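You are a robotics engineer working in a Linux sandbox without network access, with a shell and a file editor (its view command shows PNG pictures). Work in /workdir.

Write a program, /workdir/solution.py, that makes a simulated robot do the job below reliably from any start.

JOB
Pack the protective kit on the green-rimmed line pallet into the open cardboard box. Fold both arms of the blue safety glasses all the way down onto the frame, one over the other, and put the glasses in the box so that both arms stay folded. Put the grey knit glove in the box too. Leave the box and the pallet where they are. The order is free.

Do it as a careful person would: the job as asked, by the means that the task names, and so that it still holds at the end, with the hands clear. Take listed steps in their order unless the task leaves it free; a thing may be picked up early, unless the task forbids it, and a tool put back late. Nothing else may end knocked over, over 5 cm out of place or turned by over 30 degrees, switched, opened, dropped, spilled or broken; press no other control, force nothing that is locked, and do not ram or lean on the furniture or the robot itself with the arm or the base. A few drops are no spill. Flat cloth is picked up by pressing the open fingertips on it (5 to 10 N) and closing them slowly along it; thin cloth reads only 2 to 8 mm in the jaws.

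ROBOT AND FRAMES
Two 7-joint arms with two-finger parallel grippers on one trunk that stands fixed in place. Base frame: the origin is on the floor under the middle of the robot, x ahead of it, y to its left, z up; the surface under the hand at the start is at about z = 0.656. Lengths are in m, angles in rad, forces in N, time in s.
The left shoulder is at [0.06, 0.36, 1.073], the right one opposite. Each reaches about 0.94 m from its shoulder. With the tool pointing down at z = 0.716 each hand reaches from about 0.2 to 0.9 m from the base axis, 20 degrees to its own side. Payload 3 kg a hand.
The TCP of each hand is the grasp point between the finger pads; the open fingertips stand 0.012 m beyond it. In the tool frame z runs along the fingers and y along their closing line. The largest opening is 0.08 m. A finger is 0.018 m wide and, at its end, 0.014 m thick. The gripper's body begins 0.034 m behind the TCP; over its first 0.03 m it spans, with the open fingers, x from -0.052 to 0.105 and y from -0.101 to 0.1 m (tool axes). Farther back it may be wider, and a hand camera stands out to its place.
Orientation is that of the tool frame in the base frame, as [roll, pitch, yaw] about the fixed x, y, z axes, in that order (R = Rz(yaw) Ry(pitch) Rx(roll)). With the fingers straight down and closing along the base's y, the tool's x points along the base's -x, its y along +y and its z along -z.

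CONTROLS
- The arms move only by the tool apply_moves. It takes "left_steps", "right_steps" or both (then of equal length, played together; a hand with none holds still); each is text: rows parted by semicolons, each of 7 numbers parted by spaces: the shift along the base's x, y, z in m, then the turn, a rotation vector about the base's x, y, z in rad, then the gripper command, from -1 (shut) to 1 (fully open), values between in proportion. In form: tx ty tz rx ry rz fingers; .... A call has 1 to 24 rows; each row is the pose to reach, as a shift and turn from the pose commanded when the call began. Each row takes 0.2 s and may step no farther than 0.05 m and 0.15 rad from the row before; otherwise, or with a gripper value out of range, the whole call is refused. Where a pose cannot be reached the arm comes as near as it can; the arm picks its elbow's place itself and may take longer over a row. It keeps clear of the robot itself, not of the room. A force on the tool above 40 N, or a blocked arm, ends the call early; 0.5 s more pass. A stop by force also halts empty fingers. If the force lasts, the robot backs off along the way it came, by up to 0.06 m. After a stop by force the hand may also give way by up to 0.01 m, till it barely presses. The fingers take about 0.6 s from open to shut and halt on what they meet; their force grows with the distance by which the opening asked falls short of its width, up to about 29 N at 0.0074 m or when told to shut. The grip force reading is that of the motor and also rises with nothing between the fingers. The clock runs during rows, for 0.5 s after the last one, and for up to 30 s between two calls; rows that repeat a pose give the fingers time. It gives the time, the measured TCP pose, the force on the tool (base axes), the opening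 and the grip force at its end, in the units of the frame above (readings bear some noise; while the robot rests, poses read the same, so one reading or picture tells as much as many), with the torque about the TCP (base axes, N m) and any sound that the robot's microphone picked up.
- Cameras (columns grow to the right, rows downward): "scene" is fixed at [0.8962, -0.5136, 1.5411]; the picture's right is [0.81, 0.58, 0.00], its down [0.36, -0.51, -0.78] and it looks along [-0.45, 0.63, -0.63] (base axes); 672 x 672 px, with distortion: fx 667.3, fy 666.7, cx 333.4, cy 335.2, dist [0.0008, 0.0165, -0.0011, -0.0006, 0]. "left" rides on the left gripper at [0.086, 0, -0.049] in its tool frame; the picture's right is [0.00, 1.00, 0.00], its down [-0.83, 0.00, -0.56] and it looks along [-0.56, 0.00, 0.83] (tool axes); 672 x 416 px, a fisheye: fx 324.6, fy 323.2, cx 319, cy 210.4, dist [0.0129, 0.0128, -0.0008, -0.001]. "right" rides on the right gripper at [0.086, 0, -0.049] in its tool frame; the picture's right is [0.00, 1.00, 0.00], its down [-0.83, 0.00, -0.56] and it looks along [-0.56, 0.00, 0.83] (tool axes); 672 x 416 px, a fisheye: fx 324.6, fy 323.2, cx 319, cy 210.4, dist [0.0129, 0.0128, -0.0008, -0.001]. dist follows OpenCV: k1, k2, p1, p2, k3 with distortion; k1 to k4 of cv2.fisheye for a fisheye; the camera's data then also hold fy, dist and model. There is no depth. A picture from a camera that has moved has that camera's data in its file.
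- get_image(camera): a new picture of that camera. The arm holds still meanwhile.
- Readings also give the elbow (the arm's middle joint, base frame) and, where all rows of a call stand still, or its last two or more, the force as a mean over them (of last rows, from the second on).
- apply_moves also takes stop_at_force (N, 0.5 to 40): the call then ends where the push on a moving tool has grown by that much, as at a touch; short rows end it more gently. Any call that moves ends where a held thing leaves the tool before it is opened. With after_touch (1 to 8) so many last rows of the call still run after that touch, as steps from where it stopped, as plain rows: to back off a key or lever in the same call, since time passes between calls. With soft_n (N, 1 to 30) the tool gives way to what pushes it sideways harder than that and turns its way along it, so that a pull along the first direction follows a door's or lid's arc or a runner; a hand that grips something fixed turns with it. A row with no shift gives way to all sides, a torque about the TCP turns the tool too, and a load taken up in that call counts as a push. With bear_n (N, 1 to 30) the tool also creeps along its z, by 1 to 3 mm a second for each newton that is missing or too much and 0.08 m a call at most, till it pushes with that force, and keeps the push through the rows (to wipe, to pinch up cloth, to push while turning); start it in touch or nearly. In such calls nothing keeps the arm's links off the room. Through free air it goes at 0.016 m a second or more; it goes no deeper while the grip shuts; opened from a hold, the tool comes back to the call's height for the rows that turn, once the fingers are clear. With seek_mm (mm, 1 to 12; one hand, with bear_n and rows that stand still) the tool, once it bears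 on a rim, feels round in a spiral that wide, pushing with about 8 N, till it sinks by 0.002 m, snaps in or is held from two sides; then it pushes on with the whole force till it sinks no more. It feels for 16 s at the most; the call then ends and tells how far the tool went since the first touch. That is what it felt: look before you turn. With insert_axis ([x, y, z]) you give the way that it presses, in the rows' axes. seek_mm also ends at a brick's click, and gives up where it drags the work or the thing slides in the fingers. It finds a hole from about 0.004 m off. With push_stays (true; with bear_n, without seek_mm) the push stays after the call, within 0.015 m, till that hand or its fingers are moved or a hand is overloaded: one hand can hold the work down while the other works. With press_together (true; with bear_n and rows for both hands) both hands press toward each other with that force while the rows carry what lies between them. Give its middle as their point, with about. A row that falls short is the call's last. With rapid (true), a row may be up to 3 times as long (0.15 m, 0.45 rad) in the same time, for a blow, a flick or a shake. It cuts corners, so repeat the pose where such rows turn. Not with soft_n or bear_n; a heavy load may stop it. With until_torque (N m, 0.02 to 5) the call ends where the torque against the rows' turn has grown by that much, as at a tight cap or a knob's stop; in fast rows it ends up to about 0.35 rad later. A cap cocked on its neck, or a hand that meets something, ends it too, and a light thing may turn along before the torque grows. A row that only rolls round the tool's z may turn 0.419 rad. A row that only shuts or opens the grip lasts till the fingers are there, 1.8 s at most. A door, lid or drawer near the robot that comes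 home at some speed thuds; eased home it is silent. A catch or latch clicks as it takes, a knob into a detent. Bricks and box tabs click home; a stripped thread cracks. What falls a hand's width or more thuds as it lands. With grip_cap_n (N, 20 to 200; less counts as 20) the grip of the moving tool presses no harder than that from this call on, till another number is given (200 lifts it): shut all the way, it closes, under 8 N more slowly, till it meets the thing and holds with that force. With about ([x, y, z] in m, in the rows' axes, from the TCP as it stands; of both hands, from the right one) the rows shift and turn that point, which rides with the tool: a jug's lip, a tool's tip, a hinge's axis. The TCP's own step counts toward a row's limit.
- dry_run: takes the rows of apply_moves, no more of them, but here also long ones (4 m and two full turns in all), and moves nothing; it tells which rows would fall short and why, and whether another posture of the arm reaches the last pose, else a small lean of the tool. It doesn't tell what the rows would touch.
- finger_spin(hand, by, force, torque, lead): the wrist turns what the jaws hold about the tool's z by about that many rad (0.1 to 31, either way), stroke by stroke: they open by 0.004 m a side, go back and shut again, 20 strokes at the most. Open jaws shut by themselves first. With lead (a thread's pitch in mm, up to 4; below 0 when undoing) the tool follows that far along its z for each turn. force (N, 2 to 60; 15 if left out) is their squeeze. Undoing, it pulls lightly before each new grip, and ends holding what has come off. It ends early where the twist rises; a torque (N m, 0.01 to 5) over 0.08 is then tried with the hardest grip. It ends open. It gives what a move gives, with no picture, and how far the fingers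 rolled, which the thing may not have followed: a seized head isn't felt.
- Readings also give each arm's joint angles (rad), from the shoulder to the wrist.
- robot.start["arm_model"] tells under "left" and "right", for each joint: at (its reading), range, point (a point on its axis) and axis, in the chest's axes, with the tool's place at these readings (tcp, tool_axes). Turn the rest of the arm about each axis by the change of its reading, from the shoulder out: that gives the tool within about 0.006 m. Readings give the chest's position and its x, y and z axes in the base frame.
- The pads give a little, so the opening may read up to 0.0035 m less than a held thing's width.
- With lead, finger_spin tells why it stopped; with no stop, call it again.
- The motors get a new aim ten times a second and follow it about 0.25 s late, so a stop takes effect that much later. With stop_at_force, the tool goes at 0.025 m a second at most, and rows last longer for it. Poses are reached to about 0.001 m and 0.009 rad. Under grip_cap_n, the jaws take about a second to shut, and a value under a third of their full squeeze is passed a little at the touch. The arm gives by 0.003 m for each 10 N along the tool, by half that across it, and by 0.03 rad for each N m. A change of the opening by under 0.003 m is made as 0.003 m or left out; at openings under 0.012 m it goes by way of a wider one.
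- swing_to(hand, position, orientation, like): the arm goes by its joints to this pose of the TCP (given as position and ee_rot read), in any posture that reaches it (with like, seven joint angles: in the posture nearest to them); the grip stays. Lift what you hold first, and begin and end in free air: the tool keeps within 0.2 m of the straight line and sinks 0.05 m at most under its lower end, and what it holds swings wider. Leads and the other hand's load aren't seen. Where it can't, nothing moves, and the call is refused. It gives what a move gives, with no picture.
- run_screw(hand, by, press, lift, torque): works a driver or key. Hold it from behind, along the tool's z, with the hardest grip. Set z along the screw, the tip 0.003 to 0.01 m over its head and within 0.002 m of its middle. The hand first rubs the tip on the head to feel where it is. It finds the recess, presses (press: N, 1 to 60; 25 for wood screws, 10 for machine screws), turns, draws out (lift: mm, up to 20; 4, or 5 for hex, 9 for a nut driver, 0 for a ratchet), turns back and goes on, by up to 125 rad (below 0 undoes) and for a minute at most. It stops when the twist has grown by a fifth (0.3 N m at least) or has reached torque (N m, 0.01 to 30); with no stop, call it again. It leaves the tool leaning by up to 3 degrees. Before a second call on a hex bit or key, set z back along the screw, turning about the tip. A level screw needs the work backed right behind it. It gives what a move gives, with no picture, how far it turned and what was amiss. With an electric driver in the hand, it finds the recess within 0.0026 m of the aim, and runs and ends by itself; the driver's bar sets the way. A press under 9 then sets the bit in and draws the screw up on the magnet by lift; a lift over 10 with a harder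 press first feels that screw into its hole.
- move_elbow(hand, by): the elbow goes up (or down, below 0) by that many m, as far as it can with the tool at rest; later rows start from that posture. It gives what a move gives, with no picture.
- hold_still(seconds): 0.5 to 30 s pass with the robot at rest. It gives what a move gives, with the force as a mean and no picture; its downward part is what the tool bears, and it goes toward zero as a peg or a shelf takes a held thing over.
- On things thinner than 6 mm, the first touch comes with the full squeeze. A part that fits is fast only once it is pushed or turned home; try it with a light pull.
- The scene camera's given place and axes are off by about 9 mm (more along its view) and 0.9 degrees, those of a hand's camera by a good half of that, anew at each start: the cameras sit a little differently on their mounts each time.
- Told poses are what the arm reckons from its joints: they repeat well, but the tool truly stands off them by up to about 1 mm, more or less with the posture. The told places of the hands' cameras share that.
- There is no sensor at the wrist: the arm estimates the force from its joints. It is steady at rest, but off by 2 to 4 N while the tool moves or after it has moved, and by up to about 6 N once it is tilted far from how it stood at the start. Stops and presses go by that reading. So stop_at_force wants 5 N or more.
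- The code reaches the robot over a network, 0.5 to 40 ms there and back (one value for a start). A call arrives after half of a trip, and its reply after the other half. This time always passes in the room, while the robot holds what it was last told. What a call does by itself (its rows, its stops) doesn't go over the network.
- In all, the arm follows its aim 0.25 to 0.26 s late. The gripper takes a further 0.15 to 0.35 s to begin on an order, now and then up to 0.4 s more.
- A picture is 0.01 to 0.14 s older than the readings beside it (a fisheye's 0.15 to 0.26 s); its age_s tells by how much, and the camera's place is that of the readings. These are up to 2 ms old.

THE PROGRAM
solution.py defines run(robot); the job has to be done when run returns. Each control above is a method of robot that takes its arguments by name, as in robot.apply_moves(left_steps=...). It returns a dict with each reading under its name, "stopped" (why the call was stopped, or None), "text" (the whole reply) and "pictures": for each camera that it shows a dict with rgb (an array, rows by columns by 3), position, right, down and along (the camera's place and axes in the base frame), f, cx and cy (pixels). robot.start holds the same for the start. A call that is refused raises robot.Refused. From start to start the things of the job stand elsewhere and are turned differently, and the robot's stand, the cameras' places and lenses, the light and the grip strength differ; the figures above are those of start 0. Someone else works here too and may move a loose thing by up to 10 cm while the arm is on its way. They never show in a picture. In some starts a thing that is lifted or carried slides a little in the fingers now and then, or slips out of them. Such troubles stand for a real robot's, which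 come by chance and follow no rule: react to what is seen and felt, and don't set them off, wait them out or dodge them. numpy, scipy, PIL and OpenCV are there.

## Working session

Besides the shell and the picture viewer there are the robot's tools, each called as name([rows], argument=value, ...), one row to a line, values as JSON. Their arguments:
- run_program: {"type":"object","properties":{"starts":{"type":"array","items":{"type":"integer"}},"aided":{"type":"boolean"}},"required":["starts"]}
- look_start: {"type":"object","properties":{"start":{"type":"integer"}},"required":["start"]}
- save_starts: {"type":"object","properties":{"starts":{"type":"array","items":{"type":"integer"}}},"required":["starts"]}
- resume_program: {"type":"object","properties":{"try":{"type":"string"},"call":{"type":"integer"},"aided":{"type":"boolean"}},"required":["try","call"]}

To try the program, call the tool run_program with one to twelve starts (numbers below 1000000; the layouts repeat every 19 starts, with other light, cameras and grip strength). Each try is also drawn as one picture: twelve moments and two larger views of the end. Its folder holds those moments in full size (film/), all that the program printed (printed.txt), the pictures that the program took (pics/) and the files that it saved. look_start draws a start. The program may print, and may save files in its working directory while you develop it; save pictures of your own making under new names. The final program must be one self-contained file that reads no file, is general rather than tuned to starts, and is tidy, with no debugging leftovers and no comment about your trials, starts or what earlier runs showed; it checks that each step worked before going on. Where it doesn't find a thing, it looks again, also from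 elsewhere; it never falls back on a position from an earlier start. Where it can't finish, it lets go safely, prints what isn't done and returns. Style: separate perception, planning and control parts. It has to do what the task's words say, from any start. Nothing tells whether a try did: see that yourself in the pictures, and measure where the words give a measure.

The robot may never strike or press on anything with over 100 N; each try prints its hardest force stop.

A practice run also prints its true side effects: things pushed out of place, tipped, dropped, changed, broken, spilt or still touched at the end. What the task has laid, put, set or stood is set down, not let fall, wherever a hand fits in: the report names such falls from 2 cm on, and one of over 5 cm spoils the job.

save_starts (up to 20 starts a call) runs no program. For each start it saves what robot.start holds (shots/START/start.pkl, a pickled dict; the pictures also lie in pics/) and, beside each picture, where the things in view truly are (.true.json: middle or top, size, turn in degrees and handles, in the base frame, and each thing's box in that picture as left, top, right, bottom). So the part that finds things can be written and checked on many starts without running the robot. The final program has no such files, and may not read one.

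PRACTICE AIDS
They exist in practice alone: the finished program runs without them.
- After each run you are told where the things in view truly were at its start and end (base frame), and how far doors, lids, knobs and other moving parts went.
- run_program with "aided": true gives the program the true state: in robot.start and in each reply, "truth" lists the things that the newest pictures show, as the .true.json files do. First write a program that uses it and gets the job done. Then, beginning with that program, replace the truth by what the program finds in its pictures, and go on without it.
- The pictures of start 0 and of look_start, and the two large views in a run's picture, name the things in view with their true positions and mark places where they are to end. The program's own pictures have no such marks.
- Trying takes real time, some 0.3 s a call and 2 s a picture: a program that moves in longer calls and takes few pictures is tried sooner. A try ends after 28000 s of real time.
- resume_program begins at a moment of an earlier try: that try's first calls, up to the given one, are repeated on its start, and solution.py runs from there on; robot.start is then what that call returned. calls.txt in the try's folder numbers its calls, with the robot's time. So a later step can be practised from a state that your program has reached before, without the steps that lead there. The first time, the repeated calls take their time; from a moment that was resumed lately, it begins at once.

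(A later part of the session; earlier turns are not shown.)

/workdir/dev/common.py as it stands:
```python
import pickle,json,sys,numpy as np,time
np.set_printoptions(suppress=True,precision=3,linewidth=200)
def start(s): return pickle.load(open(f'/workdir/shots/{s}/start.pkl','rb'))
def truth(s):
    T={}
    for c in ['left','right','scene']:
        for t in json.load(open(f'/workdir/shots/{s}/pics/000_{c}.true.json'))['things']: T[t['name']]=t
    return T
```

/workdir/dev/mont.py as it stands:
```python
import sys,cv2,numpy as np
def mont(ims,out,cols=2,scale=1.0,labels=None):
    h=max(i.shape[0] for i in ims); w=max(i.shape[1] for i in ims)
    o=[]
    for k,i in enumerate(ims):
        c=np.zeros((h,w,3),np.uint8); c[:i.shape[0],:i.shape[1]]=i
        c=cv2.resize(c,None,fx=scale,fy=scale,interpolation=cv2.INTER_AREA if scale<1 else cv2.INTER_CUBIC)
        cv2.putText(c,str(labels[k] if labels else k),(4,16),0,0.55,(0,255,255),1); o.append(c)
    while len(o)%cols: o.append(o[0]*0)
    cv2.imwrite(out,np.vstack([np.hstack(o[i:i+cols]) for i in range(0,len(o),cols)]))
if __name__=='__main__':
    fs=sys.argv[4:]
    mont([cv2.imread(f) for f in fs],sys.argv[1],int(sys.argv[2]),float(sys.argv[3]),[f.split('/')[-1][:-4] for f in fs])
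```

```bash
cd /workdir/dev; cat p3b_plans.py
```

```text
HAND_SPHERES = hand_spheres()
NO_POINTS = np.zeros((0, 3))
WALL_GAP = 0.010            # least distance kept from the box,
THING_GAP = 0.007           # from other things,
WORK_GAP = 0.0035           # and of the gripper's body from the thing worked on
AMPLE_MARGIN = 0.020        # more room than this makes a path no better
HOVER_EMPTY = 0.075         # height of the TCP over the box's rim while the arm swings
HOVER_LOADED = 0.140
HOVER_REACH = 0.71          # farthest that the TCP hovers from the shoulder
DESCENT_STEPS = 7
SWEEP_STEPS = 11
CARRY_STEPS = 6


@dataclass
class Path:
    """Tool poses for one hand, with the postures in which they start and end."""
    hand: str
    positions: np.ndarray
    orientations: np.ndarray
    joints: np.ndarray
    end_joints: np.ndarray
    score: float

    def poses(self, start=0, stop=None):
        return list(zip(self.positions, self.orientations))[start:stop]


@dataclass
class Hold:
    """How a thing may be taken."""
    thing: Thing
    point: np.ndarray       # the TCP's place on it
    grips: list             # pairs of a tool orientation and its cost
    opening: float
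    widths: tuple           # what the jaws read while they hold it
    release_lift: float     # how much higher it is let go than it was taken
    carry_lift: float       # how high it is lifted to be moved over the pallet

    @cached_property
    def body(self):
        return self.thing.points()

    def laid(self, spots, points):
        """Where points of the thing come to be when it is set down at each spot (x, y, z, turn)."""
        return (points - self.thing.base) @ turn(spots[:, 3:] * Z).transpose(0, 2, 1) + spots[:, None, :3]

    def load(self, grip, radius=0.004):
        """The thing as spheres in the tool frame."""
        points = (thinned(self.body, 40) - self.point) @ grip
        return np.column_stack([points, np.full(len(points), radius)])

    def moved(self, spot):
        """The thing as it lies once it is set down at a spot."""
        return replace(self.thing, origin=self.laid(spot[None], self.thing.origin[None])[0, 0],
                       axes=turn(Z * spot[3]) @ self.thing.axes)


@dataclass
class Move:
    """A way to move a thing: the hold, the paths that take it and set it down, and the spot where it ends."""
    hold: Hold
    take: Path
    put: Path
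    spot: np.ndarray

    @property
    def score(self):
        return self.take.score + self.put.score

    @property
    def result(self):
        return self.hold.moved(self.spot)


def grips_across(yaw, leans, rolls=(0.0,)):
    """Orientations whose jaws close across the heading `yaw`, leaning along it and rolled about it."""
    def both_ways(sizes):
        return sorted({sign * size for size in sizes for sign in (-1, 1)})
    return [(turn(heading(yaw) * roll) @ tool_down(yaw + flip, lean, yaw), 0.015 * abs(lean) + 0.1 * abs(roll))
            for flip, lean, roll in product((0, np.pi), both_ways(leans), both_ways(rolls))]


def frame_holds(glasses):
    """Across an end of the frame, where the lens rises. At the left end the jaws stay clearer of the arms."""
    grips = grips_across(glasses.yaw, (0.0, 0.2, 0.4))
    return [Hold(glasses, glasses.world([end, 0.0, 0.021]), [(grip, cost + extra) for grip, cost in grips],
                 0.07, (0.028, 0.055), 0.001, 0.04) for end, extra in ((-0.052, 0.0), (0.052, 0.015))]


def arm_hold(glasses, arm):
    """By the top of a standing arm."""
    along = Glasses.arm_axes(arm, glasses.folds[arm])[0] @ glasses.axes.T
    grips = grips_across(glasses.yaw + np.pi / 2, (0.0, 0.25, 0.5, 0.7), (0.0, 0.25))
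    return Hold(glasses, glasses.world(HINGES[arm] - 0.002 * Y) + 0.086 * along, grips, 0.04, (0.001, 0.012), 0.0, 0.04)


def wrist_hold(glove):
    """Across the glove's wrist, short of the thumb."""
    return Hold(glove, glove.world([0.043, 0.0, 0.017]), grips_across(glove.yaw, (0.0, 0.2, 0.4)), FULL_OPENING,
                (0.002, 0.035), 0.012, 0.085)


def finger_hold(glove):
    """Across the ends of the glove's fingers, to draw it away from the box."""
    return Hold(glove, glove.world([0.160, -0.013 * glove.thumb, 0.015]), grips_across(glove.yaw, (0.0, 0.2, 0.4)),
                FULL_OPENING, (0.002, 0.045), 0.006, 0.02)


def distance_to(points, centres):
    return cKDTree(points).query(centres)[0] if len(points) else np.full(centres.shape[:-1], np.inf)


def crowding(points, laid):
    """The cost of laying a thing close to, or over, these points."""
    apart = distance_to(points * (X + Y), laid * (X + Y))
    return 0.08 * np.clip(1 - apart.min(axis=1) / 0.03, 0, 1) ** 2 + 0.3 * np.mean(apart < 0.014, axis=1)


class Planner:
    """Chooses tool paths that the arms can follow without touching anything but their work."""

    def __init__(self, start):
        chest = np.array(start["chest position"])
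        self.arms = {hand: ArmModel(start["arm_model"][hand], chest) for hand in HANDS}
        self.box = None
        self.wall_gap = WALL_GAP

    def keep_further_off(self):
        """Leave more room to the box from now on."""
        self.wall_gap += 0.006

    # ---- paths in general ----

    def descent(self, hand, position, hover):
        """Positions from a hover straight down to `position`; a far hover is drawn in a little."""
        top = np.array([position[0], position[1], max(self.box.rim + hover, position[2])])
        out = (top - self.arms[hand].shoulder) * (X + Y)
        start = top - unit(out) * max(np.linalg.norm(out) - HOVER_REACH, 0)
        top[2] = max(top[2] - 0.06, position[2])
        return np.vstack([start, np.linspace(top, position, DESCENT_STEPS - 1)])

    def rank(self, hand, positions, orientations, costs, opening, others=NO_POINTS, work=None, load=None, joints=None):
        """The candidates that are reachable and clear, best first, as (index, Path).

        positions is candidates x steps x 3; orientations has one entry for each candidate, or for
        each of its steps. No part of the arm may touch `others`. `work` gives, for each step, the
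        points that only the fingers may touch. `load` are spheres in the tool frame that have to
        clear the box's walls. `joints` is the posture to start from, if the arm has no choice.
        """
        arm, fingers, (count, steps) = self.arms[hand], finger_spheres(opening), positions.shape[:2]
        orientations = np.broadcast_to(np.reshape(orientations, (count, -1, 3, 3)), (count, steps, 3, 3))
        extra = fingers if load is None else np.vstack([fingers, load])
        tool = np.vstack([HAND_SPHERES, extra])
        at_end = tool[:, :3] @ orientations[:, -1].transpose(0, 2, 1) + positions[:, -1:]
        alive = np.flatnonzero((self.box.wall_distance(at_end) - tool[:, 3]).min(axis=1) > self.wall_gap)
        if not len(alive):
            return []
        first = np.zeros((count, 7))
        first[alive] = arm.posture(positions[alive, 0], orientations[alive, 0])[0] if joints is None else joints
        joints, margin = first[alive], np.full(len(alive), AMPLE_MARGIN)
        for step in range(steps):
            joints, miss = arm.follow(joints, positions[alive, step], orientations[alive, step])
            centres, radii = arm.body(joints, extra)
            body = len(radii) - len(extra)
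            own = body + len(fingers)
            to_work = distance_to(work[step] if work else NO_POINTS, centres[:, :body]) - radii[:body]
            margin = np.min([
                margin,
                (self.box.wall_distance(centres) - radii).min(axis=1) - self.wall_gap,
                (centres[:, :body, 2] - radii[:body]).min(axis=1) - self.box.floor - THING_GAP,
                (distance_to(others, centres[:, :own]) - radii[:own]).min(axis=1) - THING_GAP,
                3 * (to_work.min(axis=1) - WORK_GAP),
                0.1 * (arm.slack(joints) - 0.08),
                np.where(miss < 0.002, np.inf, -1)], axis=0)
            alive, joints, margin = alive[margin > 0], joints[margin > 0], margin[margin > 0]
            if not len(alive):
                return []
        paths = [(i, Path(hand, positions[i], orientations[i], first[i], end, room - costs[i]))
                 for i, end, room in zip(alive, joints, margin)]
        return sorted(paths, key=lambda pair: -pair[1].score)

    def best(self, *arguments, **options):
        paths = self.rank(*arguments, **options)
        return paths[0][1] if paths else None

    def high_pose(self, hand, ahead, outward, yaw=0.0):
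        """A pose well above all things, placed from the hand's shoulder."""
        arm = self.arms[hand]
        position = arm.shoulder + [ahead, outward * np.sign(arm.shoulder[1]), 0.17]
        joints = arm.posture(position, tool_down(yaw))[0][0]
        return Path(hand, position[None], tool_down(yaw)[None], joints, joints, 0.0)

    def parking(self, hand):
        """A pose beside the work, out of the other arm's way."""
        return self.high_pose(hand, 0.32, 0.12)

    def lookouts(self):
        """Poses from which the hand cameras together see all that the arms reach."""
        return [self.high_pose(hand, ahead, outward) for hand in HANDS
                for ahead, outward in ((0.35, -0.15), (0.60, -0.15), (0.50, -0.36))]

    def nearer_hand(self, place):
        return min(HANDS, key=lambda hand: np.linalg.norm(place - self.arms[hand].shoulder))

    # ---- looking ----

    def look(self, hand, points, yaws, lean=0.0, distance=0.34):
        """A hover from which the hand's camera sees the points, near one of `yaws` and the given lean."""
        middle = (points.min(axis=0) + points.max(axis=0)) / 2
        positions, orientations, costs = [], [], []
        for yaw, tilt, aim in product(np.arange(24) * np.pi / 12, (-0.2, 0.0, 0.2, 0.4, 0.55), (0.08, 0.25, 0.42)):
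            orientation = tool_down(yaw, tilt, yaw)
            slope = CAMERA_PITCH - tilt - aim
            sight = heading(yaw) * np.sin(slope) - Z * np.cos(slope)
            eye_over_tcp = orientation @ CAMERA_IN_TOOL
            rise = max(distance * np.cos(slope), self.box.rim + HOVER_EMPTY + eye_over_tcp[2] - middle[2])
            eye = middle - sight * rise / np.cos(slope)
            unseen = np.mean(self.box.hides(eye, points) | ~self._in_sight(points - eye, orientation))
            positions.append([eye - eye_over_tcp])
            orientations.append(orientation)
            costs.append(unseen + 0.1 * np.abs(wrap(yaw - np.array(yaws))).min() + 0.15 * abs(tilt - lean) + 0.1 * aim)
        return self.best(hand, np.array(positions), np.array(orientations), costs, FULL_OPENING)

    @staticmethod
    def _in_sight(offsets, orientation):
        sine, cosine = np.sin(CAMERA_PITCH), np.cos(CAMERA_PITCH)
        x, y, z = (offsets @ orientation @ np.array([[0, 1, 0], [-cosine, 0, -sine], [-sine, 0, cosine]]).T).T
        across = np.hypot(x, y) + 1e-9
        x, y = np.arctan2(across, z) * np.array([x, y]) / across
        return clear_of_hand(x, y + 0.03, FULL_OPENING) & (y > -0.58) & (np.abs(x) < 0.9)

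    # ---- folding ----

    def fold_by(self, hand, glasses, arm, others):
        """The shut fingertips come down behind one arm, sweep it round its hinge to the stop, and rise."""
        angles = np.linspace(min(glasses.folds[arm], FOLD_STOP - 0.1), FOLD_STOP, SWEEP_STEPS)
        tips = np.array(list(product((-0.009, 0.009), (-0.014, 0.014), (0.0, -FINGERTIP))))
        leans = [(0.0, 0.0)] + list(product((0.25, 0.5, 0.7), np.arange(8) * np.pi / 4))

        def touching(orientation, angle, gap):
            along, inward, _ = Glasses.arm_axes(arm, angle) @ glasses.axes.T
            radius = np.interp(angle, [0, FOLD_STOP], [0.078, 0.064])
            tip = glasses.world(HINGES[arm] - 0.001 * Y) + along * radius - orientation[:, 2] * FINGERTIP
            return tip - inward * ((tips @ orientation.T @ inward).max() + ROD_RADIUS + 0.0015 + gap)

        positions, orientations, costs = [], [], []
        for quarter, twist, (lean, toward) in product(range(4), (0.0, -0.3, 0.3), leans):
            orientation = tool_down(glasses.yaw + quarter * np.pi / 2 + twist, lean, glasses.yaw + toward)
            sweep = [touching(orientation, angle, 0.0) for angle in angles]
            positions.append(np.vstack([self.descent(hand, touching(orientation, angles[0], 0.018), HOVER_EMPTY),
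                                        sweep, self.descent(hand, sweep[-1], HOVER_EMPTY)[::-2]]))
            orientations.append(orientation)
            costs.append(0.012 * lean + 0.012 * abs(twist) + 0.002 * (quarter % 2))
        angles = np.r_[np.full(DESCENT_STEPS, angles[0]), angles, np.full(DESCENT_STEPS, FOLD_STOP)]
        still = np.vstack([others, resample(glasses.arm(1 - arm), 0.008)]) if glasses.folds[1 - arm] < 1.3 else others
        work = [np.vstack([resample(glasses.arm(arm, angle), 0.008), glasses.world(BROW)]) for angle in angles]
        return self.best(hand, np.array(positions), np.array(orientations), costs, 0.0, still, work)

    def fold(self, glasses, arm, others, busy_hand=None):
        """The best path that folds an arm, or None. The hand already at work is favoured."""
        paths = [self.fold_by(hand, glasses, arm, others) for hand in HANDS]
        return max(filter(None, paths), key=lambda path: path.score + 0.006 * (path.hand == busy_hand), default=None)

    # ---- carrying ----

    def takes(self, hand, hold, others):
        """The ways in which a hand can come down on a thing, best first."""
        orientations, costs = zip(*hold.grips)
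        positions = np.repeat(self.descent(hand, hold.point, HOVER_LOADED)[None], len(costs), axis=0)
        work = [hold.body] * DESCENT_STEPS
        return [path for _, path in self.rank(hand, positions, orientations, costs, hold.opening, others, work)]

    def puts(self, hand, grip, hold, spots, costs, others):
        """The ways down from a hover that set a held thing on one of the spots, best first."""
        if not len(spots):
            return []
        ends = hold.laid(spots, hold.point[None])[:, 0] + Z * hold.release_lift
        positions = np.array([self.descent(hand, end, HOVER_LOADED) for end in ends])
        orientations = turn(spots[:, 3:] * Z) @ grip
        return self.rank(hand, positions, orientations, costs, hold.opening, others, load=hold.load(grip))

    def box_spots(self, hold):
        """The spots at which a thing lies on the box's floor, clear of its walls."""
        grid = product(np.linspace(-0.12, 0.12, 13), np.linspace(-0.08, 0.08, 9), np.arange(12) * np.pi / 6)
        spots = np.array([[*self.box.world([x, y, BOX_FLOOR]), self.box.yaw + yaw - hold.thing.yaw]
                          for x, y, yaw in grid])
        return spots[self.box.contains(hold.laid(spots, hold.body), WALL_GAP + 0.004).all(axis=1)]

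    def footprints(self, hold):
        """Parts of the box's floor that a thing and the fingers that lay it could take, with their costs."""
        spots, options = self.box_spots(hold), []
        ways = [(hand, take.orientations[-1], 0.0) for hand in HANDS for take in self.takes(hand, hold, NO_POINTS)[:2]]
        ways += [(self.nearer_hand(self.box.origin), grip, 0.012) for grip, cost in hold.grips if cost == 0]
        for hand, grip, extra in ways:
            shape = np.vstack([hold.body, finger_spheres(hold.opening + 0.02)[:, :3] @ grip.T + hold.point])
            laid = hold.laid(spots, shape)
            paths = self.puts(hand, grip, hold, spots, np.full(len(spots), extra), NO_POINTS)
            options += [(laid[i], -path.score) for i, path in paths[::len(paths) // 80 + 1]]
        return options

    def pack(self, holds, others, next_hold=None):
        """The best move that lays a thing in the box by one of its holds, or None.

        With `next_hold`, room is left in the box for that thing.
        """
        if self.box.wall_distance(holds[0].body).min() < 0:        # it would catch on a flap
            return None
        spots = self.box_spots(holds[0])
        laid = holds[0].laid(spots, holds[0].body[::2])
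        costs = crowding(others, laid)
        footprints = self.footprints(next_hold) if next_hold else []
        if footprints:
            costs += np.min([crowding(shape, laid) + cost for shape, cost in footprints], axis=0)
        moves = [Move(hold, take, put, spots[i]) for hold, hand in product(holds, HANDS)
                 for take in self.takes(hand, hold, others)[:4]
                 for i, put in self.puts(hand, take.orientations[-1], hold, spots, costs, others)[:1]]
        return max(moves, key=lambda move: move.score, default=None)

    # ---- making room ----

    def glasses_workable(self, glasses, others):
        """Whether the glasses can be folded and packed from where they lie."""
        if self.pack(frame_holds(replace(glasses, folds=np.full(2, FOLD_STOP))), others) is None:
            return False
        for arm in glasses.open_arms:
            if not any(self.fold_by(hand, glasses, arm, others) for hand in HANDS):
                return False
            glasses = glasses.with_folded(arm)
        return True

    def pallet_spots(self, hold, bare, others):
        """Spots on the bare pallet where the hand nearer to the box can take a thing, and their costs."""
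        grid = np.array(list(product(np.arange(-0.39, 0.31, 0.03), np.arange(-0.3, 0.31, 0.03), [0.0],
                                     np.arange(-4, 5) * np.pi / 6)))
        spots = grid + [*hold.thing.base, 0.0]
        laid = hold.laid(spots, thinned(hold.body, 40))
        room = np.minimum(bare.room_at(laid), distance_to(others, laid) - 0.02).min(axis=1)
        costs = (0.04 * np.linalg.norm(grid[:, :2], axis=1) + 0.003 * np.abs(grid[:, 3]) - 0.5 * np.minimum(room, 0.04)
                 - 0.2 * np.minimum(self.box.wall_distance(laid).min(axis=1), 0.12))
        spots, costs = spots[room > 0.015], costs[room > 0.015]
        hand, best = self.nearer_hand(self.box.origin), np.full(len(spots), np.inf)
        for grip in [grip for grip, cost in hold.grips if cost == 0]:
            for i, path in self.puts(hand, grip, hold, spots, costs, others):
                best[i] = min(best[i], -path.score)
        return spots[np.isfinite(best)], best[np.isfinite(best)]

    def shifts(self, take, hold, spots, costs, others):
        """The ways low over the pallet from a take to each of the spots, best first.

        A thing that lies close to the box may start out as close as it is.
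        """
        shares = np.r_[np.linspace(0, 1, CARRY_STEPS), 1.0]
        lifts = np.r_[np.full(CARRY_STEPS, hold.carry_lift), hold.release_lift]
        ends = hold.laid(spots, hold.point[None])
        positions = hold.point + shares[:, None] * (ends - hold.point) + lifts[:, None] * Z
        spins = turn((spots[:, 3, None] * shares).reshape(-1, 1) * Z).reshape(len(spots), -1, 3, 3)
        grip = take.orientations[-1]
        load = hold.load(grip, min(0.004, self.box.wall_distance(hold.body).min() - self.wall_gap - 0.003))
        return self.rank(take.hand, positions, spins @ grip, costs, hold.opening, others, load=load,
                         joints=take.end_joints)

    def make_room(self, holds, packing_hold, bare, others, workable):
        """A move, by one of the holds, to a spot on the pallet where the thing is `workable`, or None."""
        spots, costs = self.pallet_spots(packing_hold, bare, others)
        for hold in holds if len(spots) else ():
            takes = sorted((take for hand in HANDS for take in self.takes(hand, hold, others)), key=lambda t: -t.score)
            moves = [Move(hold, take, shift, spots[i]) for take in takes[:3]
                     for i, shift in self.shifts(take, hold, spots, costs, others)[:12:3]]
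            for move in sorted(moves, key=lambda move: -move.score)[:6]:
                if workable(move.result):
                    return move
        return None
```

```bash
cd /workdir/dev; cat p4_control.py p5_job.py
```

```text
# ======================================================================================
# Control: moves, jaws and pictures
# ======================================================================================

MOST_ROWS = 24
FREE_STEP = 0.030           # length of a row in free air,
LOADED_STEP = 0.018         # with a thing in the hand,
NEAR_STEP = 0.007           # and close to the work
TURN_STEP = 0.10
TOUCH_FORCE = 7.0
SEAT_FORCE = 8.0
BUMP_FORCE = 12.0


class Setback(Exception):
    """A step did not go as planned; the scene has to be looked at again."""


class Blocked(Setback):
    """The arm ran into something."""


class Rig:
    """The robot's arms, jaws and cameras."""

    def __init__(self, robot):
        self.robot, self.readings = robot, robot.start
        self.openings = dict.fromkeys(HANDS, FULL_OPENING)
        self.cameras = {name: Camera(picture) for name, picture in robot.start["pictures"].items()}
        self.first_views = [View(self.cameras[name], picture) for name, picture in robot.start["pictures"].items()]

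    def pose(self, hand):
        return (np.array(self.readings[f"{hand}_position"]),
                Rotation.from_euler("xyz", self.readings[f"{hand}_ee_rot"]).as_matrix())

    def width(self, hand):
        return self.readings[f"{hand}_gripper_width"]

    def view(self, name):
        """A picture taken at rest, since the hand cameras lag behind the readings."""
        self.readings = self.robot.hold_still(seconds=0.5)
        picture = self.robot.get_image(camera=name)["pictures"][name]
        return View(self.cameras[name], picture, self.width(name) if name in HANDS else FULL_OPENING)

    def swing(self, path):
        """Go by the joints to the hover at which a path starts."""
        angles = Rotation.from_matrix(path.orientations[0]).as_euler("xyz")
        self._call(self.robot.swing_to, hand=path.hand, position=path.positions[0].tolist(),
                   orientation=angles.tolist(), like=path.joints.tolist())
        if self.readings["stopped"] or np.linalg.norm(self.pose(path.hand)[0] - path.positions[0]) > 0.01:
            raise Setback(f"the {path.hand} hand did not reach its hover")

    def glide(self, hand, poses, step=FREE_STEP):
        """Move in straight lines through the poses."""
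        stop = self._play(hand, self._rows(hand, poses, step))
        if stop:
            raise (Blocked if "blocked" in stop else Setback)(f"the {hand} hand {stop.split(';')[0]}")

    def feel(self, hand, position, step, force=TOUCH_FORCE):
        """Move slowly to a position, stopping at a touch. Returns whether it touched."""
        rows = self._rows(hand, [(position, self.pose(hand)[1])], step)
        return bool(self._play(hand, rows, stop_at_force=force))

    def jaws(self, hand, opening):
        self.openings[hand] = opening
        self._play(hand, [self.pose(hand)])

    def grip(self, hand):
        """Shut the jaws, and wait until they have sunk into what they hold."""
        for _ in range(5):
            before = self.width(hand)
            self.jaws(hand, 0.0)
            if before - self.width(hand) < 0.0007:
                return

    def _rows(self, hand, poses, step):
        """The way through the poses, cut into steps that the controller accepts."""
        rows = [self.pose(hand)]
        for position, orientation in poses:
            last_position, last_orientation = rows[-1]
            shift, spin = position - last_position, turn_between(last_orientation, orientation)
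            count = int(max(np.linalg.norm(shift) / step, np.linalg.norm(spin) / TURN_STEP)) + 1
            rows += [(last_position + shift * share, turn(spin * share) @ last_orientation)
                     for share in np.arange(1, count + 1) / count]
        return rows[1:]

    def _play(self, hand, rows, **options):
        """Send the rows. Returns why they were stopped, or None."""
        grip = 2 * self.openings[hand] / FULL_OPENING - 1
        for first in range(0, len(rows), MOST_ROWS):
            position, orientation = self.pose(hand)
            steps = "; ".join(" ".join(f"{number:.5f}" for number in (*(p - position), *turn_between(orientation, o), grip))
                              for p, o in rows[first:first + MOST_ROWS])
            self._call(self.robot.apply_moves, **{f"{hand}_steps": steps}, **options)
            if self.readings["stopped"]:
                return self.readings["stopped"]
        return None

    def _call(self, control, **arguments):
        try:
            self.readings = control(**arguments)
        except self.robot.Refused as refusal:
            raise Setback(f"a move was refused: {refusal}") from refusal


class Pilot:
    """Makes whole motions of one hand at a time, with the other hand parked."""

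    def __init__(self, rig, planner):
        self.rig, self.planner = rig, planner
        self.busy_hand = None

    def rise(self, hand, hover=HOVER_EMPTY, step=FREE_STEP):
        position, orientation = self.rig.pose(hand)
        if self.planner.box is not None and position[2] < self.planner.box.rim + hover - 0.005:
            way = self.planner.descent(hand, position, hover)[-2::-1]
            self.rig.glide(hand, [(point, orientation) for point in way], step)

    def park(self, hand):
        parking = self.planner.parking(hand)
        if np.linalg.norm(self.rig.pose(hand)[0] - parking.positions[0]) > 0.02:
            self.rise(hand)
            self.rig.swing(parking)

    def withdraw(self):
        """Leave the work with both hands, as far as each can."""
        for hand in sorted(HANDS, key=lambda hand: hand != self.busy_hand):
            try:
                self.park(hand)
            except Setback as setback:
                print(f"Could not withdraw: {setback}.")

    def fly(self, path):
        """Bring a hand to the hover at which a path starts."""
        self.park(HANDS[1 - HANDS.index(path.hand)])
        self.rise(path.hand)
        self.rig.swing(path)
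        self.busy_hand = path.hand

    def come_down(self, path, opening, check):
        """Follow a path's descent, calling `check` at its hover and again shortly before its end."""
        self.fly(path)
        self.rig.jaws(path.hand, opening)
        check(path.hand)
        self.rig.glide(path.hand, path.poses(1, DESCENT_STEPS - 1))
        check(path.hand)
        if self.rig.feel(path.hand, path.positions[DESCENT_STEPS - 1], 0.005, BUMP_FORCE):
            raise Setback(f"the {path.hand} hand met something on its way down")

    def fold(self, path, check):
        """Sweep an arm of the glasses down and press it lightly. Returns whether its stop was felt."""
        self.come_down(path, 0.0, check)
        sweep = path.poses(DESCENT_STEPS, DESCENT_STEPS + SWEEP_STEPS)
        end, orientation = sweep.pop()
        self.rig.glide(path.hand, sweep + [(end + 0.003 * Z, orientation)], NEAR_STEP)
        felt = self.rig.feel(path.hand, end - 0.008 * Z, 0.0005, SEAT_FORCE)
        self.rig.glide(path.hand, [(end + 0.02 * Z, orientation)], NEAR_STEP)
        self.rise(path.hand)
        return felt

    def pick(self, take, hold, check):
        self.come_down(take, hold.opening, check)
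        self.rig.grip(take.hand)
        self.check_grip(take.hand, hold)

    def holds(self, hand, hold):
        return self.rig.openings[hand] == 0 and hold.widths[0] < self.rig.width(hand) < hold.widths[1]

    def check_grip(self, hand, hold):
        if not self.holds(hand, hold):
            raise Setback(f"the {hand} hand does not hold its thing")

    def lay(self, path, hold, start):
        """Follow a path from the step `start` on, feel for the support at its end, and let go."""
        hand, end = path.hand, path.positions[-1]
        self.rig.glide(hand, path.poses(start, -1) + [(end + 0.02 * Z, path.orientations[-1])], LOADED_STEP)
        self.check_grip(hand, hold)
        self.rig.feel(hand, end, 0.002)
        self.release(hand, hold)

    def release(self, hand, hold):
        self.rig.jaws(hand, hold.opening)
        position, orientation = self.rig.pose(hand)
        self.rig.glide(hand, [(position + 0.04 * Z, orientation)], NEAR_STEP)
        self.rise(hand)

    def put_back(self, take, hold):
        """After a setback: return what the hand still holds to where it lay, and let go."""
        if not self.holds(take.hand, hold):
            self.release(take.hand, hold)
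        elif np.linalg.norm(self.rig.pose(take.hand)[0] - hold.point) < 0.01:
            self.release(take.hand, hold)
        else:
            self.rise(take.hand, HOVER_LOADED, LOADED_STEP)
            self.rig.swing(take)
            self.lay(take, hold, 1)

    def carry(self, move, check, check_box):
        """Take a thing, lift it over the rim, and lay it in the box."""
        hand = move.take.hand
        try:
            self.pick(move.take, move.hold, check)
            self.rig.glide(hand, move.take.poses(0, -1)[::-1], LOADED_STEP)
            self.check_grip(hand, move.hold)
            self.rig.swing(move.put)
            check_box(hand)
            self.lay(move.put, move.hold, 1)
        except Setback:
            self.put_back(move.take, move.hold)
            raise

    def shift(self, move, check):
        """Take a thing, and move it low over the pallet."""
        try:
            self.pick(move.take, move.hold, check)
            self.lay(move.put, move.hold, 0)
        except Setback:
            self.put_back(move.take, move.hold)
            raise


# ======================================================================================
# The job: keep track of the things, and choose the next step from what is seen
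# ======================================================================================

PALLET_HEIGHT = 0.72        # first guess; the fit of the glasses measures it
GOOD_MATCH = 0.75
SURE_MATCH = 0.88
MOST_STEPS = 14
MOST_PRESSES = 2


class Moved(Setback):
    """A picture taken on the way shows a thing away from where it was."""


def surroundings(place, size):
    """The corners of a cube that rests on a place."""
    return place + size * (np.array(list(product((-0.5, 0.5), repeat=3))) + Z / 2)


def points_of(thing):
    return NO_POINTS if thing is None else thing.points()


class Scout:
    """Moves the hand cameras to find the things, and holds what is known about them.

    `box`, `glasses` and `glove` are None while they have not been found.
    """

    def __init__(self, rig, planner, pilot):
        self.rig, self.planner, self.pilot = rig, planner, pilot
        self.table = PALLET_HEIGHT
        self.glasses = self.glove = None
        self.calibrated = set()
        self.wary = True                        # whether the things are checked on the way to them
        self.views = list(rig.first_views)      # the latest pictures, oldest first

    @property
    def box(self):
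        return self.planner.box

    def survey(self, alarmed):
        """Find all three things afresh. If an alarm proves false, the next approach goes unchecked."""
        before = self.places()
        if self.box is None and not self.spot_box():
            return
        if not self.calibrated:
            for hand in HANDS:
                self.find_glasses(hand)
        else:
            self.track_glasses(self.glasses)
        for _ in range(3):
            if self.measure_box() or not self.spot_box():
                break
        self.track_glove(self.glove)
        after = self.places()
        self.wary = not (alarmed and len(before) == len(after) and np.allclose(before, after, atol=0.006))

    def places(self):
        """A few points on each known thing, by which a move of any of them shows."""
        things = [thing for thing in (self.glasses, self.glove) if thing is not None]
        return np.vstack([thing.world([0 * X, 0.07 * X]) for thing in things] + [self.box.origin if self.box else NO_POINTS])

    def view(self, name):
        self.views = self.views[-3:] + [self.rig.view(name)]
        return self.views[-1]

    def look(self, hand, points, yaws, lean=0.0, distance=0.34):
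        """A list with one view of the points, or an empty one if the hand can't get there."""
        path = self.planner.look(hand, points, yaws, lean, distance)
        if path is None:
            return []
        self.pilot.fly(path)
        self.rig.jaws(hand, FULL_OPENING)
        return [self.view(hand)]

    def wider_search(self):
        """Groups of views from ever more places: the latest ones, then new ones all over the work."""
        yield self.views[::-1]
        for hand in HANDS:
            self.pilot.park(hand)
        yield [self.view("scene")]
        for lookout in self.planner.lookouts():
            self.pilot.fly(lookout)
            yield [self.view(lookout.hand)]

    def hand_for(self, place):
        """The hand that is to look at a place: the one at work, if it is not too far away."""
        hand = self.pilot.busy_hand
        if hand is None or np.linalg.norm((place - self.planner.arms[hand].shoulder)[:2]) > HOVER_REACH:
            return self.planner.nearer_hand(place)
        return hand

    def support_at(self, place):
        return self.box.floor if self.box.contains(place) else self.table

    # ---- the box ----

    def spot_box(self):
        """Place the box roughly, from whatever views show it. Returns whether one did."""
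        for views in self.wider_search():
            near = spot_colour(views, cardboard_mask, self.table + 0.6 * BOX_HEIGHT, 0.25)
            box = None if near is None else fit_box(views, near, self.table, 0.008)
            if box is not None:
                self.planner.box = box
                return True
        return False

    def measure_box(self):
        """Fit the box in a view from above it. Returns whether it fitted."""
        rim = self.box.corners(BOX_RIM + 0.02, BOX_HEIGHT + 0.001)
        views = self.look(self.hand_for(self.box.origin), rim, self.box.yaw + np.array([-1, 1]) * np.pi / 2, 0.3, 0.38)
        box = fit_box(views, self.box.origin, self.table, 0.004)
        if box is None or (box_match(views[0], box) or 0.0) < 0.7:
            return False
        self.planner.box = box
        return True

    def check_box(self, hand):
        if box_has_moved(self.view(hand), self.box) and self.wary:
            self.planner.box = fit_box(self.views[-1:], self.box.origin, self.table, 0.004)
            raise Moved("the box is not where it was")

    # ---- the glasses ----

    def examine_glasses(self, hand, near):
        """Fit the glasses in views from three sides, or None. This also calibrates the hand's camera, once."""
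        camera = self.rig.cameras[hand]
        toward, views = azimuth(near - self.planner.arms[hand].shoulder), []
        for side, lean in ((-1.3, 0.3), (0.0, 0.0), (1.3, 0.15)):
            place = np.array([*near[:2], self.support_at(near)])
            views += self.look(hand, surroundings(place, 0.13), [toward + side], lean)
            near = spot_colour(views, frame_mask, place[2] + 0.04, 0.09)
            if near is None:
                return None
        glasses, mounts, match = search_glasses(views, near, self.support_at(near), self.box,
                                                () if hand in self.calibrated else (camera,))
        if match < GOOD_MATCH:
            return None
        if not self.calibrated and not self.box.contains(glasses.middle):
            self.table = glasses.lowest
        camera.mount = mounts.get(camera, camera.mount)
        self.calibrated.add(hand)
        return glasses

    def find_glasses(self, hand=None):
        for views in self.wider_search():
            near = spot_colour(views, frame_mask, self.table + 0.04, 0.09)
            self.glasses = None if near is None else self.examine_glasses(hand or self.hand_for(near), near)
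            if self.glasses is not None:
                return

    def track_glasses(self, expected):
        """Look at the glasses from the side, where they are expected; search if they are not so."""
        if expected is not None:
            sides = expected.yaw + np.array([-1, 1]) * np.pi / 2
            views = self.look(self.hand_for(expected.middle), expected.points(), sides)
            self.glasses, _ = fit_glasses(views, expected, self.support_at(expected.middle))
            if worst_match(views, self.glasses, self.box) > SURE_MATCH and self.glasses.open_arms == expected.open_arms:
                return
        self.find_glasses()

    def check_glasses(self, hand):
        self.check_box(hand)
        if glasses_have_moved(self.views[-1], self.glasses, self.box) and self.wary:
            raise Moved("the glasses are not where they were")

    # ---- the glove ----

    def examine_glove(self, expected):
        """The glove as a view from above the place of `expected` shows it, or None."""
        hand = self.hand_for(expected.base)
        views = self.look(hand, expected.points(), expected.yaw + np.array([-0.7, 0.0, 0.7]), 0.3)
        return find_glove(views[0], self.table, self.box, expected) if views else None

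    def track_glove(self, expected):
        """Look at the glove where it is expected; search if it is not there."""
        self.glove = None if expected is None else self.examine_glove(expected)
        for views in self.wider_search() if self.glove is None else ():
            glimpse = next(filter(None, (find_glove(view, self.table, self.box) for view in views)), None)
            self.glove = None if glimpse is None else self.examine_glove(glimpse)
            if self.glove is not None:
                return

    def check_glove(self, hand):
        self.check_box(hand)
        if glove_has_moved(self.views[-1], self.glove, self.box) and self.wary:
            raise Moved("the glove is not where it was")

    # ---- the pallet ----

    def bare_top(self, place):
        """A map of the free pallet around a place, from two views."""
        hand = self.planner.nearer_hand(place - Y * 0.2)
        toward, views = azimuth(place - self.planner.arms[hand].shoulder), []
        for side in (-0.8, 0.8):
            views += self.look(hand, surroundings(place, 0.1), [toward + side], 0.3, 0.45)
        return BareTop(views, place, self.table, self.box)


class Packer:
    """Does the job step by step, looking again after each step."""

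    def __init__(self, robot):
        self.rig, self.planner = Rig(robot), Planner(robot.start)
        self.pilot = Pilot(self.rig, self.planner)
        self.scout = Scout(self.rig, self.planner, self.pilot)
        self.presses_due = [MOST_PRESSES] * 2       # for each arm; none once its stop has been felt

    def packed(self, thing):
        return thing is not None and self.planner.box.contains(thing.points()).mean() > 0.9

    def fold_glasses(self):
        """Fold the next arm that is open or not known to be on its stop. Returns whether one was."""
        scout, glasses = self.scout, self.scout.glasses
        for arm in (LEFT_ARM, RIGHT_ARM):
            due = arm in glasses.open_arms or self.presses_due[arm] > 0
            path = self.planner.fold(glasses, arm, points_of(scout.glove), self.pilot.busy_hand) if due else None
            if path is not None:
                felt = self.pilot.fold(path, scout.check_glasses)
                self.presses_due[arm] = 0 if felt else self.presses_due[arm] - 1
                scout.track_glasses(glasses.with_folded(arm))
                return True
        return False

    def move_glasses(self, motion, move, *checks):
        """Carry or shift the glasses. If that goes wrong, their arms have to be pressed again."""
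        try:
            motion(move, self.scout.check_glasses, *checks)
        except Moved:
            raise
        except Setback:
            self.presses_due = [MOST_PRESSES] * 2
            raise
        self.scout.track_glasses(move.result)

    def pack_glasses(self):
        """Lay the folded glasses in the box, leaving room for the glove. Returns whether there was a way to."""
        scout = self.scout
        next_hold = None if scout.glove is None or self.packed(scout.glove) else wrist_hold(scout.glove)
        move = self.planner.pack(frame_holds(scout.glasses), points_of(scout.glove), next_hold)
        if move is None:
            return False
        self.move_glasses(self.pilot.carry, move, scout.check_box)
        return True

    def shift_glasses(self):
        """Move the glasses to a place on the pallet with room to work. Returns whether there was a way to."""
        scout, glasses, others = self.scout, self.scout.glasses, points_of(self.scout.glove)
        holds = [arm_hold(glasses, arm) for arm in glasses.open_arms] + frame_holds(glasses)
        move = self.planner.make_room(holds, holds[-2], scout.bare_top(glasses.base), others,
                                      lambda moved: self.planner.glasses_workable(moved, others))
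        if move is None:
            return False
        self.move_glasses(self.pilot.shift, move)
        return True

    def glasses_step(self):
        """Do the next thing that the glasses need. Returns whether anything was done."""
        glasses = self.scout.glasses
        if glasses is None or not glasses.lens_down:
            return False
        if self.packed(glasses):
            return self.fold_glasses()
        if not self.planner.glasses_workable(glasses, points_of(self.scout.glove)) and self.shift_glasses():
            return True
        return self.fold_glasses() or (not glasses.open_arms and self.pack_glasses())

    def shift_glove(self):
        """Move the glove to a place on the pallet from which it can be packed. Returns whether there was a way to."""
        scout, glove, others = self.scout, self.scout.glove, points_of(self.scout.glasses)
        holds = [wrist_hold(glove), finger_hold(glove)]
        move = self.planner.make_room(holds, holds[0], scout.bare_top(glove.hem), others,
                                      lambda moved: self.planner.pack([wrist_hold(moved)], others) is not None)
        if move is None:
            return False
        self.pilot.shift(move, scout.check_glove)
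        scout.track_glove(move.result)
        scout.measure_box()                         # the pallet rolls easily
        return True

    def glove_step(self):
        """Pack the glove, or first move it to where that goes well. Returns whether anything was done."""
        scout, glove = self.scout, self.scout.glove
        if glove is None or self.packed(glove):
            return False
        move = self.planner.pack([wrist_hold(glove)], points_of(scout.glasses))
        near_hand = self.planner.nearer_hand(scout.box.origin)
        if (move is None or (move.put.score < -0.03 and move.put.hand != near_hand)) and self.shift_glove():
            return True
        if move is None:
            return False
        self.pilot.carry(move, scout.check_glove, scout.check_box)
        scout.track_glove(move.result)
        scout.track_glasses(scout.glasses)
        return True

    def work(self):
        """Take steps until none is left. After a setback all things are looked for afresh."""
        setback = Setback("nothing is known yet")
        for _ in range(MOST_STEPS):
            try:
                if setback is not None:
                    self.scout.survey(isinstance(setback, Moved))
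                setback = None
                if self.scout.box is None or not (self.glasses_step() or self.glove_step()):
                    return
                self.scout.wary = True
            except Setback as trouble:
                print(f"Looking again: {trouble}.")
                setback = trouble
                if isinstance(trouble, Blocked):
                    self.planner.keep_further_off()

    def left_undone(self):
        glasses = self.scout.glasses
        checks = {"the glasses are not seen to be folded": glasses is not None and not glasses.open_arms,
                  "the glasses are not seen in the box": self.packed(glasses),
                  "the glove is not seen in the box": self.packed(self.scout.glove)}
        return [words for words, done in checks.items() if not done]


def run(robot):
    packer = Packer(robot)
    packer.work()
    packer.pilot.withdraw()
    undone = packer.left_undone()
    print(f"Not done: {'; '.join(undone)}." if undone else "The glasses are folded and packed, and so is the glove.")
```

```bash
cd /workdir; cat dev/x_trace.py dev/x_log.py dev/lib.py; grep -n "" runs/013_start4/calls.txt | sed -n 76,84p | cut -c1-400
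```

```text
_run = run
def run(robot):
    import traceback, builtins
    spy = Spy(robot); out = open('trace.txt', 'w'); depth = [0]
    def say(*a): print('%5.1f #%-3d' % (spy.last['clock'], spy.n) + ' ' * depth[0], *a, file=out, flush=True)
    spy.say = say
    def show(a):
        if isinstance(a, Path): return '%s[%s s%.0f]' % (a.hand[0], a.positions[-1].round(3), a.score * 1e3)
        if isinstance(a, Move): return show(a.take) + show(a.put) + ' at%s turn%.0f' % (((a.hold.point - a.hold.thing.origin) @ a.hold.thing.axes).round(3), np.degrees(wrap(a.spot[3])))
        if isinstance(a, Glasses): return 'G%s y%.0f up%s f%s' % (a.origin.round(3), np.degrees(a.yaw), a.axes[2].round(2), np.degrees(a.folds).round(1))
        if isinstance(a, Glove): return 'V%s y%.0f t%d' % (a.origin.round(3), np.degrees(a.yaw), a.thumb)
        if isinstance(a, Box): return 'B%s y%.1f' % (a.origin.round(3), np.degrees(a.yaw))
        if isinstance(a, (str, int, float, np.bool_)): return str(a)[:40]
        if isinstance(a, np.ndarray) and a.size == 3: return str(a.round(3))
        return ''
    def tr(kind):
        T = spy.truth; g = T.get('safety glasses')
        if kind == 'g' and g: return 'TRUE %s y%s tilt%s f%s' % (g['centre'], g['yaw'], g['tilt'], [T.get(n, {}).get('now') for n in ('glasses left arm', 'glasses right arm')])
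        if kind == 'v' and 'knit glove' in T: return 'TRUE %s' % T['knit glove']['centre']
        if kind == 'b' and 'open carton' in T: return 'TRUE %s y%s' % (T['open carton']['top'], T['open carton']['yaw'])
        return ''
    def hook(cls, name, after=None):
        f = getattr(cls, name, None)
        if f is None: return
        def g(self, *a, **k):
            if not after: say('>' + name, ' '.join(filter(None, map(show, a))))
            old = spy.tag; spy.tag = name; depth[0] += 1; t = time.process_time()
            try: r = f(self, *a, **k)
            except Exception as e:
                depth[0] -= 1; spy.tag = old
                if not hasattr(e, 'said'): e.said = 1; say('!' + name, repr(e)[:200])
                raise
            depth[0] -= 1; spy.tag = old
            if after: say(name, show(r), after(self, *a))
            return r
        setattr(cls, name, g)
    def off(a, b): return 'off%.0fmm/%.0fd ' % (1000 * np.linalg.norm(a.origin - b.origin), np.degrees(wrap(a.yaw - b.yaw))) if a and b else ''
    PL = Planner(robot.start)
    def clear(rig, h):
        c = spy.truth.get('open carton')
        if not c: return 99
        cs, r = PL.arms[h].body(np.array([rig.readings[h + '_joint angles']]), finger_spheres(.07))
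        return 1000 * (Box(np.array([*c['top'][:2], .72]), np.radians(c['yaw'])).wall_distance(cs[0]) - r).min()
    G = lambda s, *a: (off(s.glasses, a[0]) if a and isinstance(a[0], Glasses) else '') + show(s.glasses) + ' ' + tr('g') + ' pic%d' % len(spy.log)
    V = lambda s, *a: off(s.glove, a[0]) + show(s.glove) + (' mid%s ' % s.glove.base.round(3) if s.glove else '') + tr('v') + ' pic%d' % len(spy.log)
    for n in ('find_glasses', 'track_glasses'): hook(Scout, n, G)
    hook(Scout, 'track_glove', V)
    for n in ('examine_glasses', 'examine_glove'): hook(Scout, n, lambda s, *a: ' pic%d' % len(spy.log))
    for n in ('spot_box', 'measure_box'): hook(Scout, n, lambda s, *a: show(s.box) + ' ' + tr('b'))
    for n in ('check_glasses', 'check_glove', 'bare_top'): hook(Scout, n, lambda s, *a, n=n: tr('g' if 'sses' in n else 'v') + ' pic%d' % len(spy.log))
    for n in ('fold', 'carry', 'shift', 'put_back', 'roll'): hook(Pilot, n)
    hook(Pilot, 'check_grip', lambda s, h, *a: 'w%.4f z%.3f' % (s.rig.width(h), s.rig.pose(h)[0][2]))
    hook(Rig, 'feel', lambda s, h, p, *a: 'left%.4f F%s w%.4f clr%.0f' % (np.linalg.norm(s.pose(h)[0] - p), s.readings[h + '_wrist_force'], s.width(h), clear(s, h)))
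    _view = Scout.view
    def view(s, name):
        v = _view(s, name); pk = lambda t: t and dict(vars(t))
        spy.log[-1][4]['known'] = dict(mount=v.camera.mount.copy(), glasses=pk(s.glasses), glove=pk(s.glove), box=pk(s.box)); return v
    Scout.view = view
    try: _run(spy)
    except Exception: say(traceback.format_exc()); raise
    finally: say('END cpu %.0f' % time.process_time()); spy.save()


# ---------------- dev only: logging wrapper ----------------
import pickle, time
np.set_printoptions(suppress=True, precision=3, linewidth=200)
class Spy:
    def __init__(s, robot):
        s._r = robot; s.start = robot.start; s.Refused = robot.Refused; s.log = []; s.last = robot.start; s.n = 0
        s.truth = {t['name']: t for t in robot.start.get('truth', [])}; s.tag = ''; s.say = print
    def __getattr__(s, name):
        f = getattr(s._r, name)
        def call(**kw):
            s.n += 1
            r = f(**kw)
            if name == 'get_image':
                T = {t['name']: t for t in r.get('truth') or []}; s.truth.update(T)
                s.log.append((s.tag, kw['camera'], r['pictures'][kw['camera']], r.get('truth'), {k: v for k, v in s.last.items() if k not in ('pictures', 'text')}))
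            else:
                s.last = r
                if r.get('stopped') and 'as was asked' not in r['stopped'] or 'sound' in r: s.say('STOP', r.get('stopped'), r.get('sound', ''))
            return r
        return call
    def save(s):
        pickle.dump(s.log, open('log.pkl', 'wb')); pickle.dump(s.start, open('start.pkl', 'wb'))
from common import *
from mont import mont
import glob
_src=''.join(open(f).read() for f in sorted(glob.glob('/workdir/dev/p[1-5]*.py'),key=lambda f:f.split('/')[-1].replace('p1_','p1a')))
open('/workdir/tmp/_all.py','w').write(_src)
exec(compile(_src,'/workdir/tmp/_all.py','exec'))
def load(run):
    d=glob.glob(f'/workdir/runs/{run}')[0]; L=pickle.load(open(d+'/log.pkl','rb'))
    S=pickle.load(open(d+'/start.pkl','rb')); C={n:Camera(p) for n,p in S['pictures'].items()}
    V=[]
    for tag,c,p,T,r in L:
        v=View(C[c],p,r.get(c+'_gripper_width',.08)); v.tag,v.name,v.T,v.r=tag,c,{t['name']:t for t in T or []},r; V.append(v)
        k=r.get('known')
        if k: v.camera=copy(v.camera); v.camera.mount=k['mount']; v.G,v.gl,v.B=[k[n] and c(**k[n]) for n,c in(('glasses',Glasses),('glove',Glove),('box',Box))]
    return S,C,V
def true_glasses(T):
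    g=T['safety glasses']; return Glasses(np.array([*g['centre'][:2],g['centre'][2]-.02]),turn(Z*np.radians(g['yaw'])),np.radians([T.get(n,{'now':0})['now'] for n in('glasses left arm','glasses right arm')]))
def true_box(T):
    c=T['open carton']; return Box(np.array([*c['top'][:2],0.72]),np.radians(c['yaw']))
def draw(v,G=None,B=None,gl=None,pts=None,scale=1):
    im=cv2.resize(np.clip(v.rgb,0,255).astype(np.uint8)[...,::-1],None,fx=scale,fy=scale,interpolation=cv2.INTER_CUBIC)
    def dots(P,col):
        for x,y in v.project(P): cv2.circle(im,(int(round((x+.5)*scale-.5)),int(round((y+.5)*scale-.5))),1 if scale>1 else 0,col,-1)
    if G is not None:
        for r in G.rods(): dots(resample(r,.004),(0,255,255))
        dots(G.world(LENS_EDGES),(0,255,0))
    if B is not None:
        for half,h in((BOX_RIM,BOX_HEIGHT),(BOX_FLAPS,BOX_FLAP_HEIGHT),(BOX_INNER,BOX_FLOOR)):
            c=B.corners(half,h); dots(resample(np.vstack([c,c[:1]]),.005),(0,0,255))
    if gl is not None: dots(gl.world(gl.outline()),(255,0,255))
    if pts is not None: dots(pts,(255,255,0))
    return im
76:76 135.3 s apply_moves
77:77 140.5 s apply_moves
78:78 144.8 s apply_moves
79:79 146.1 s apply_moves
80:80 149.2 s apply_moves
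81:81 151.9 s swing_to
82:82 153.2 s apply_moves
83:83 154.2 s hold_still
84:84 154.2 s get_image
```

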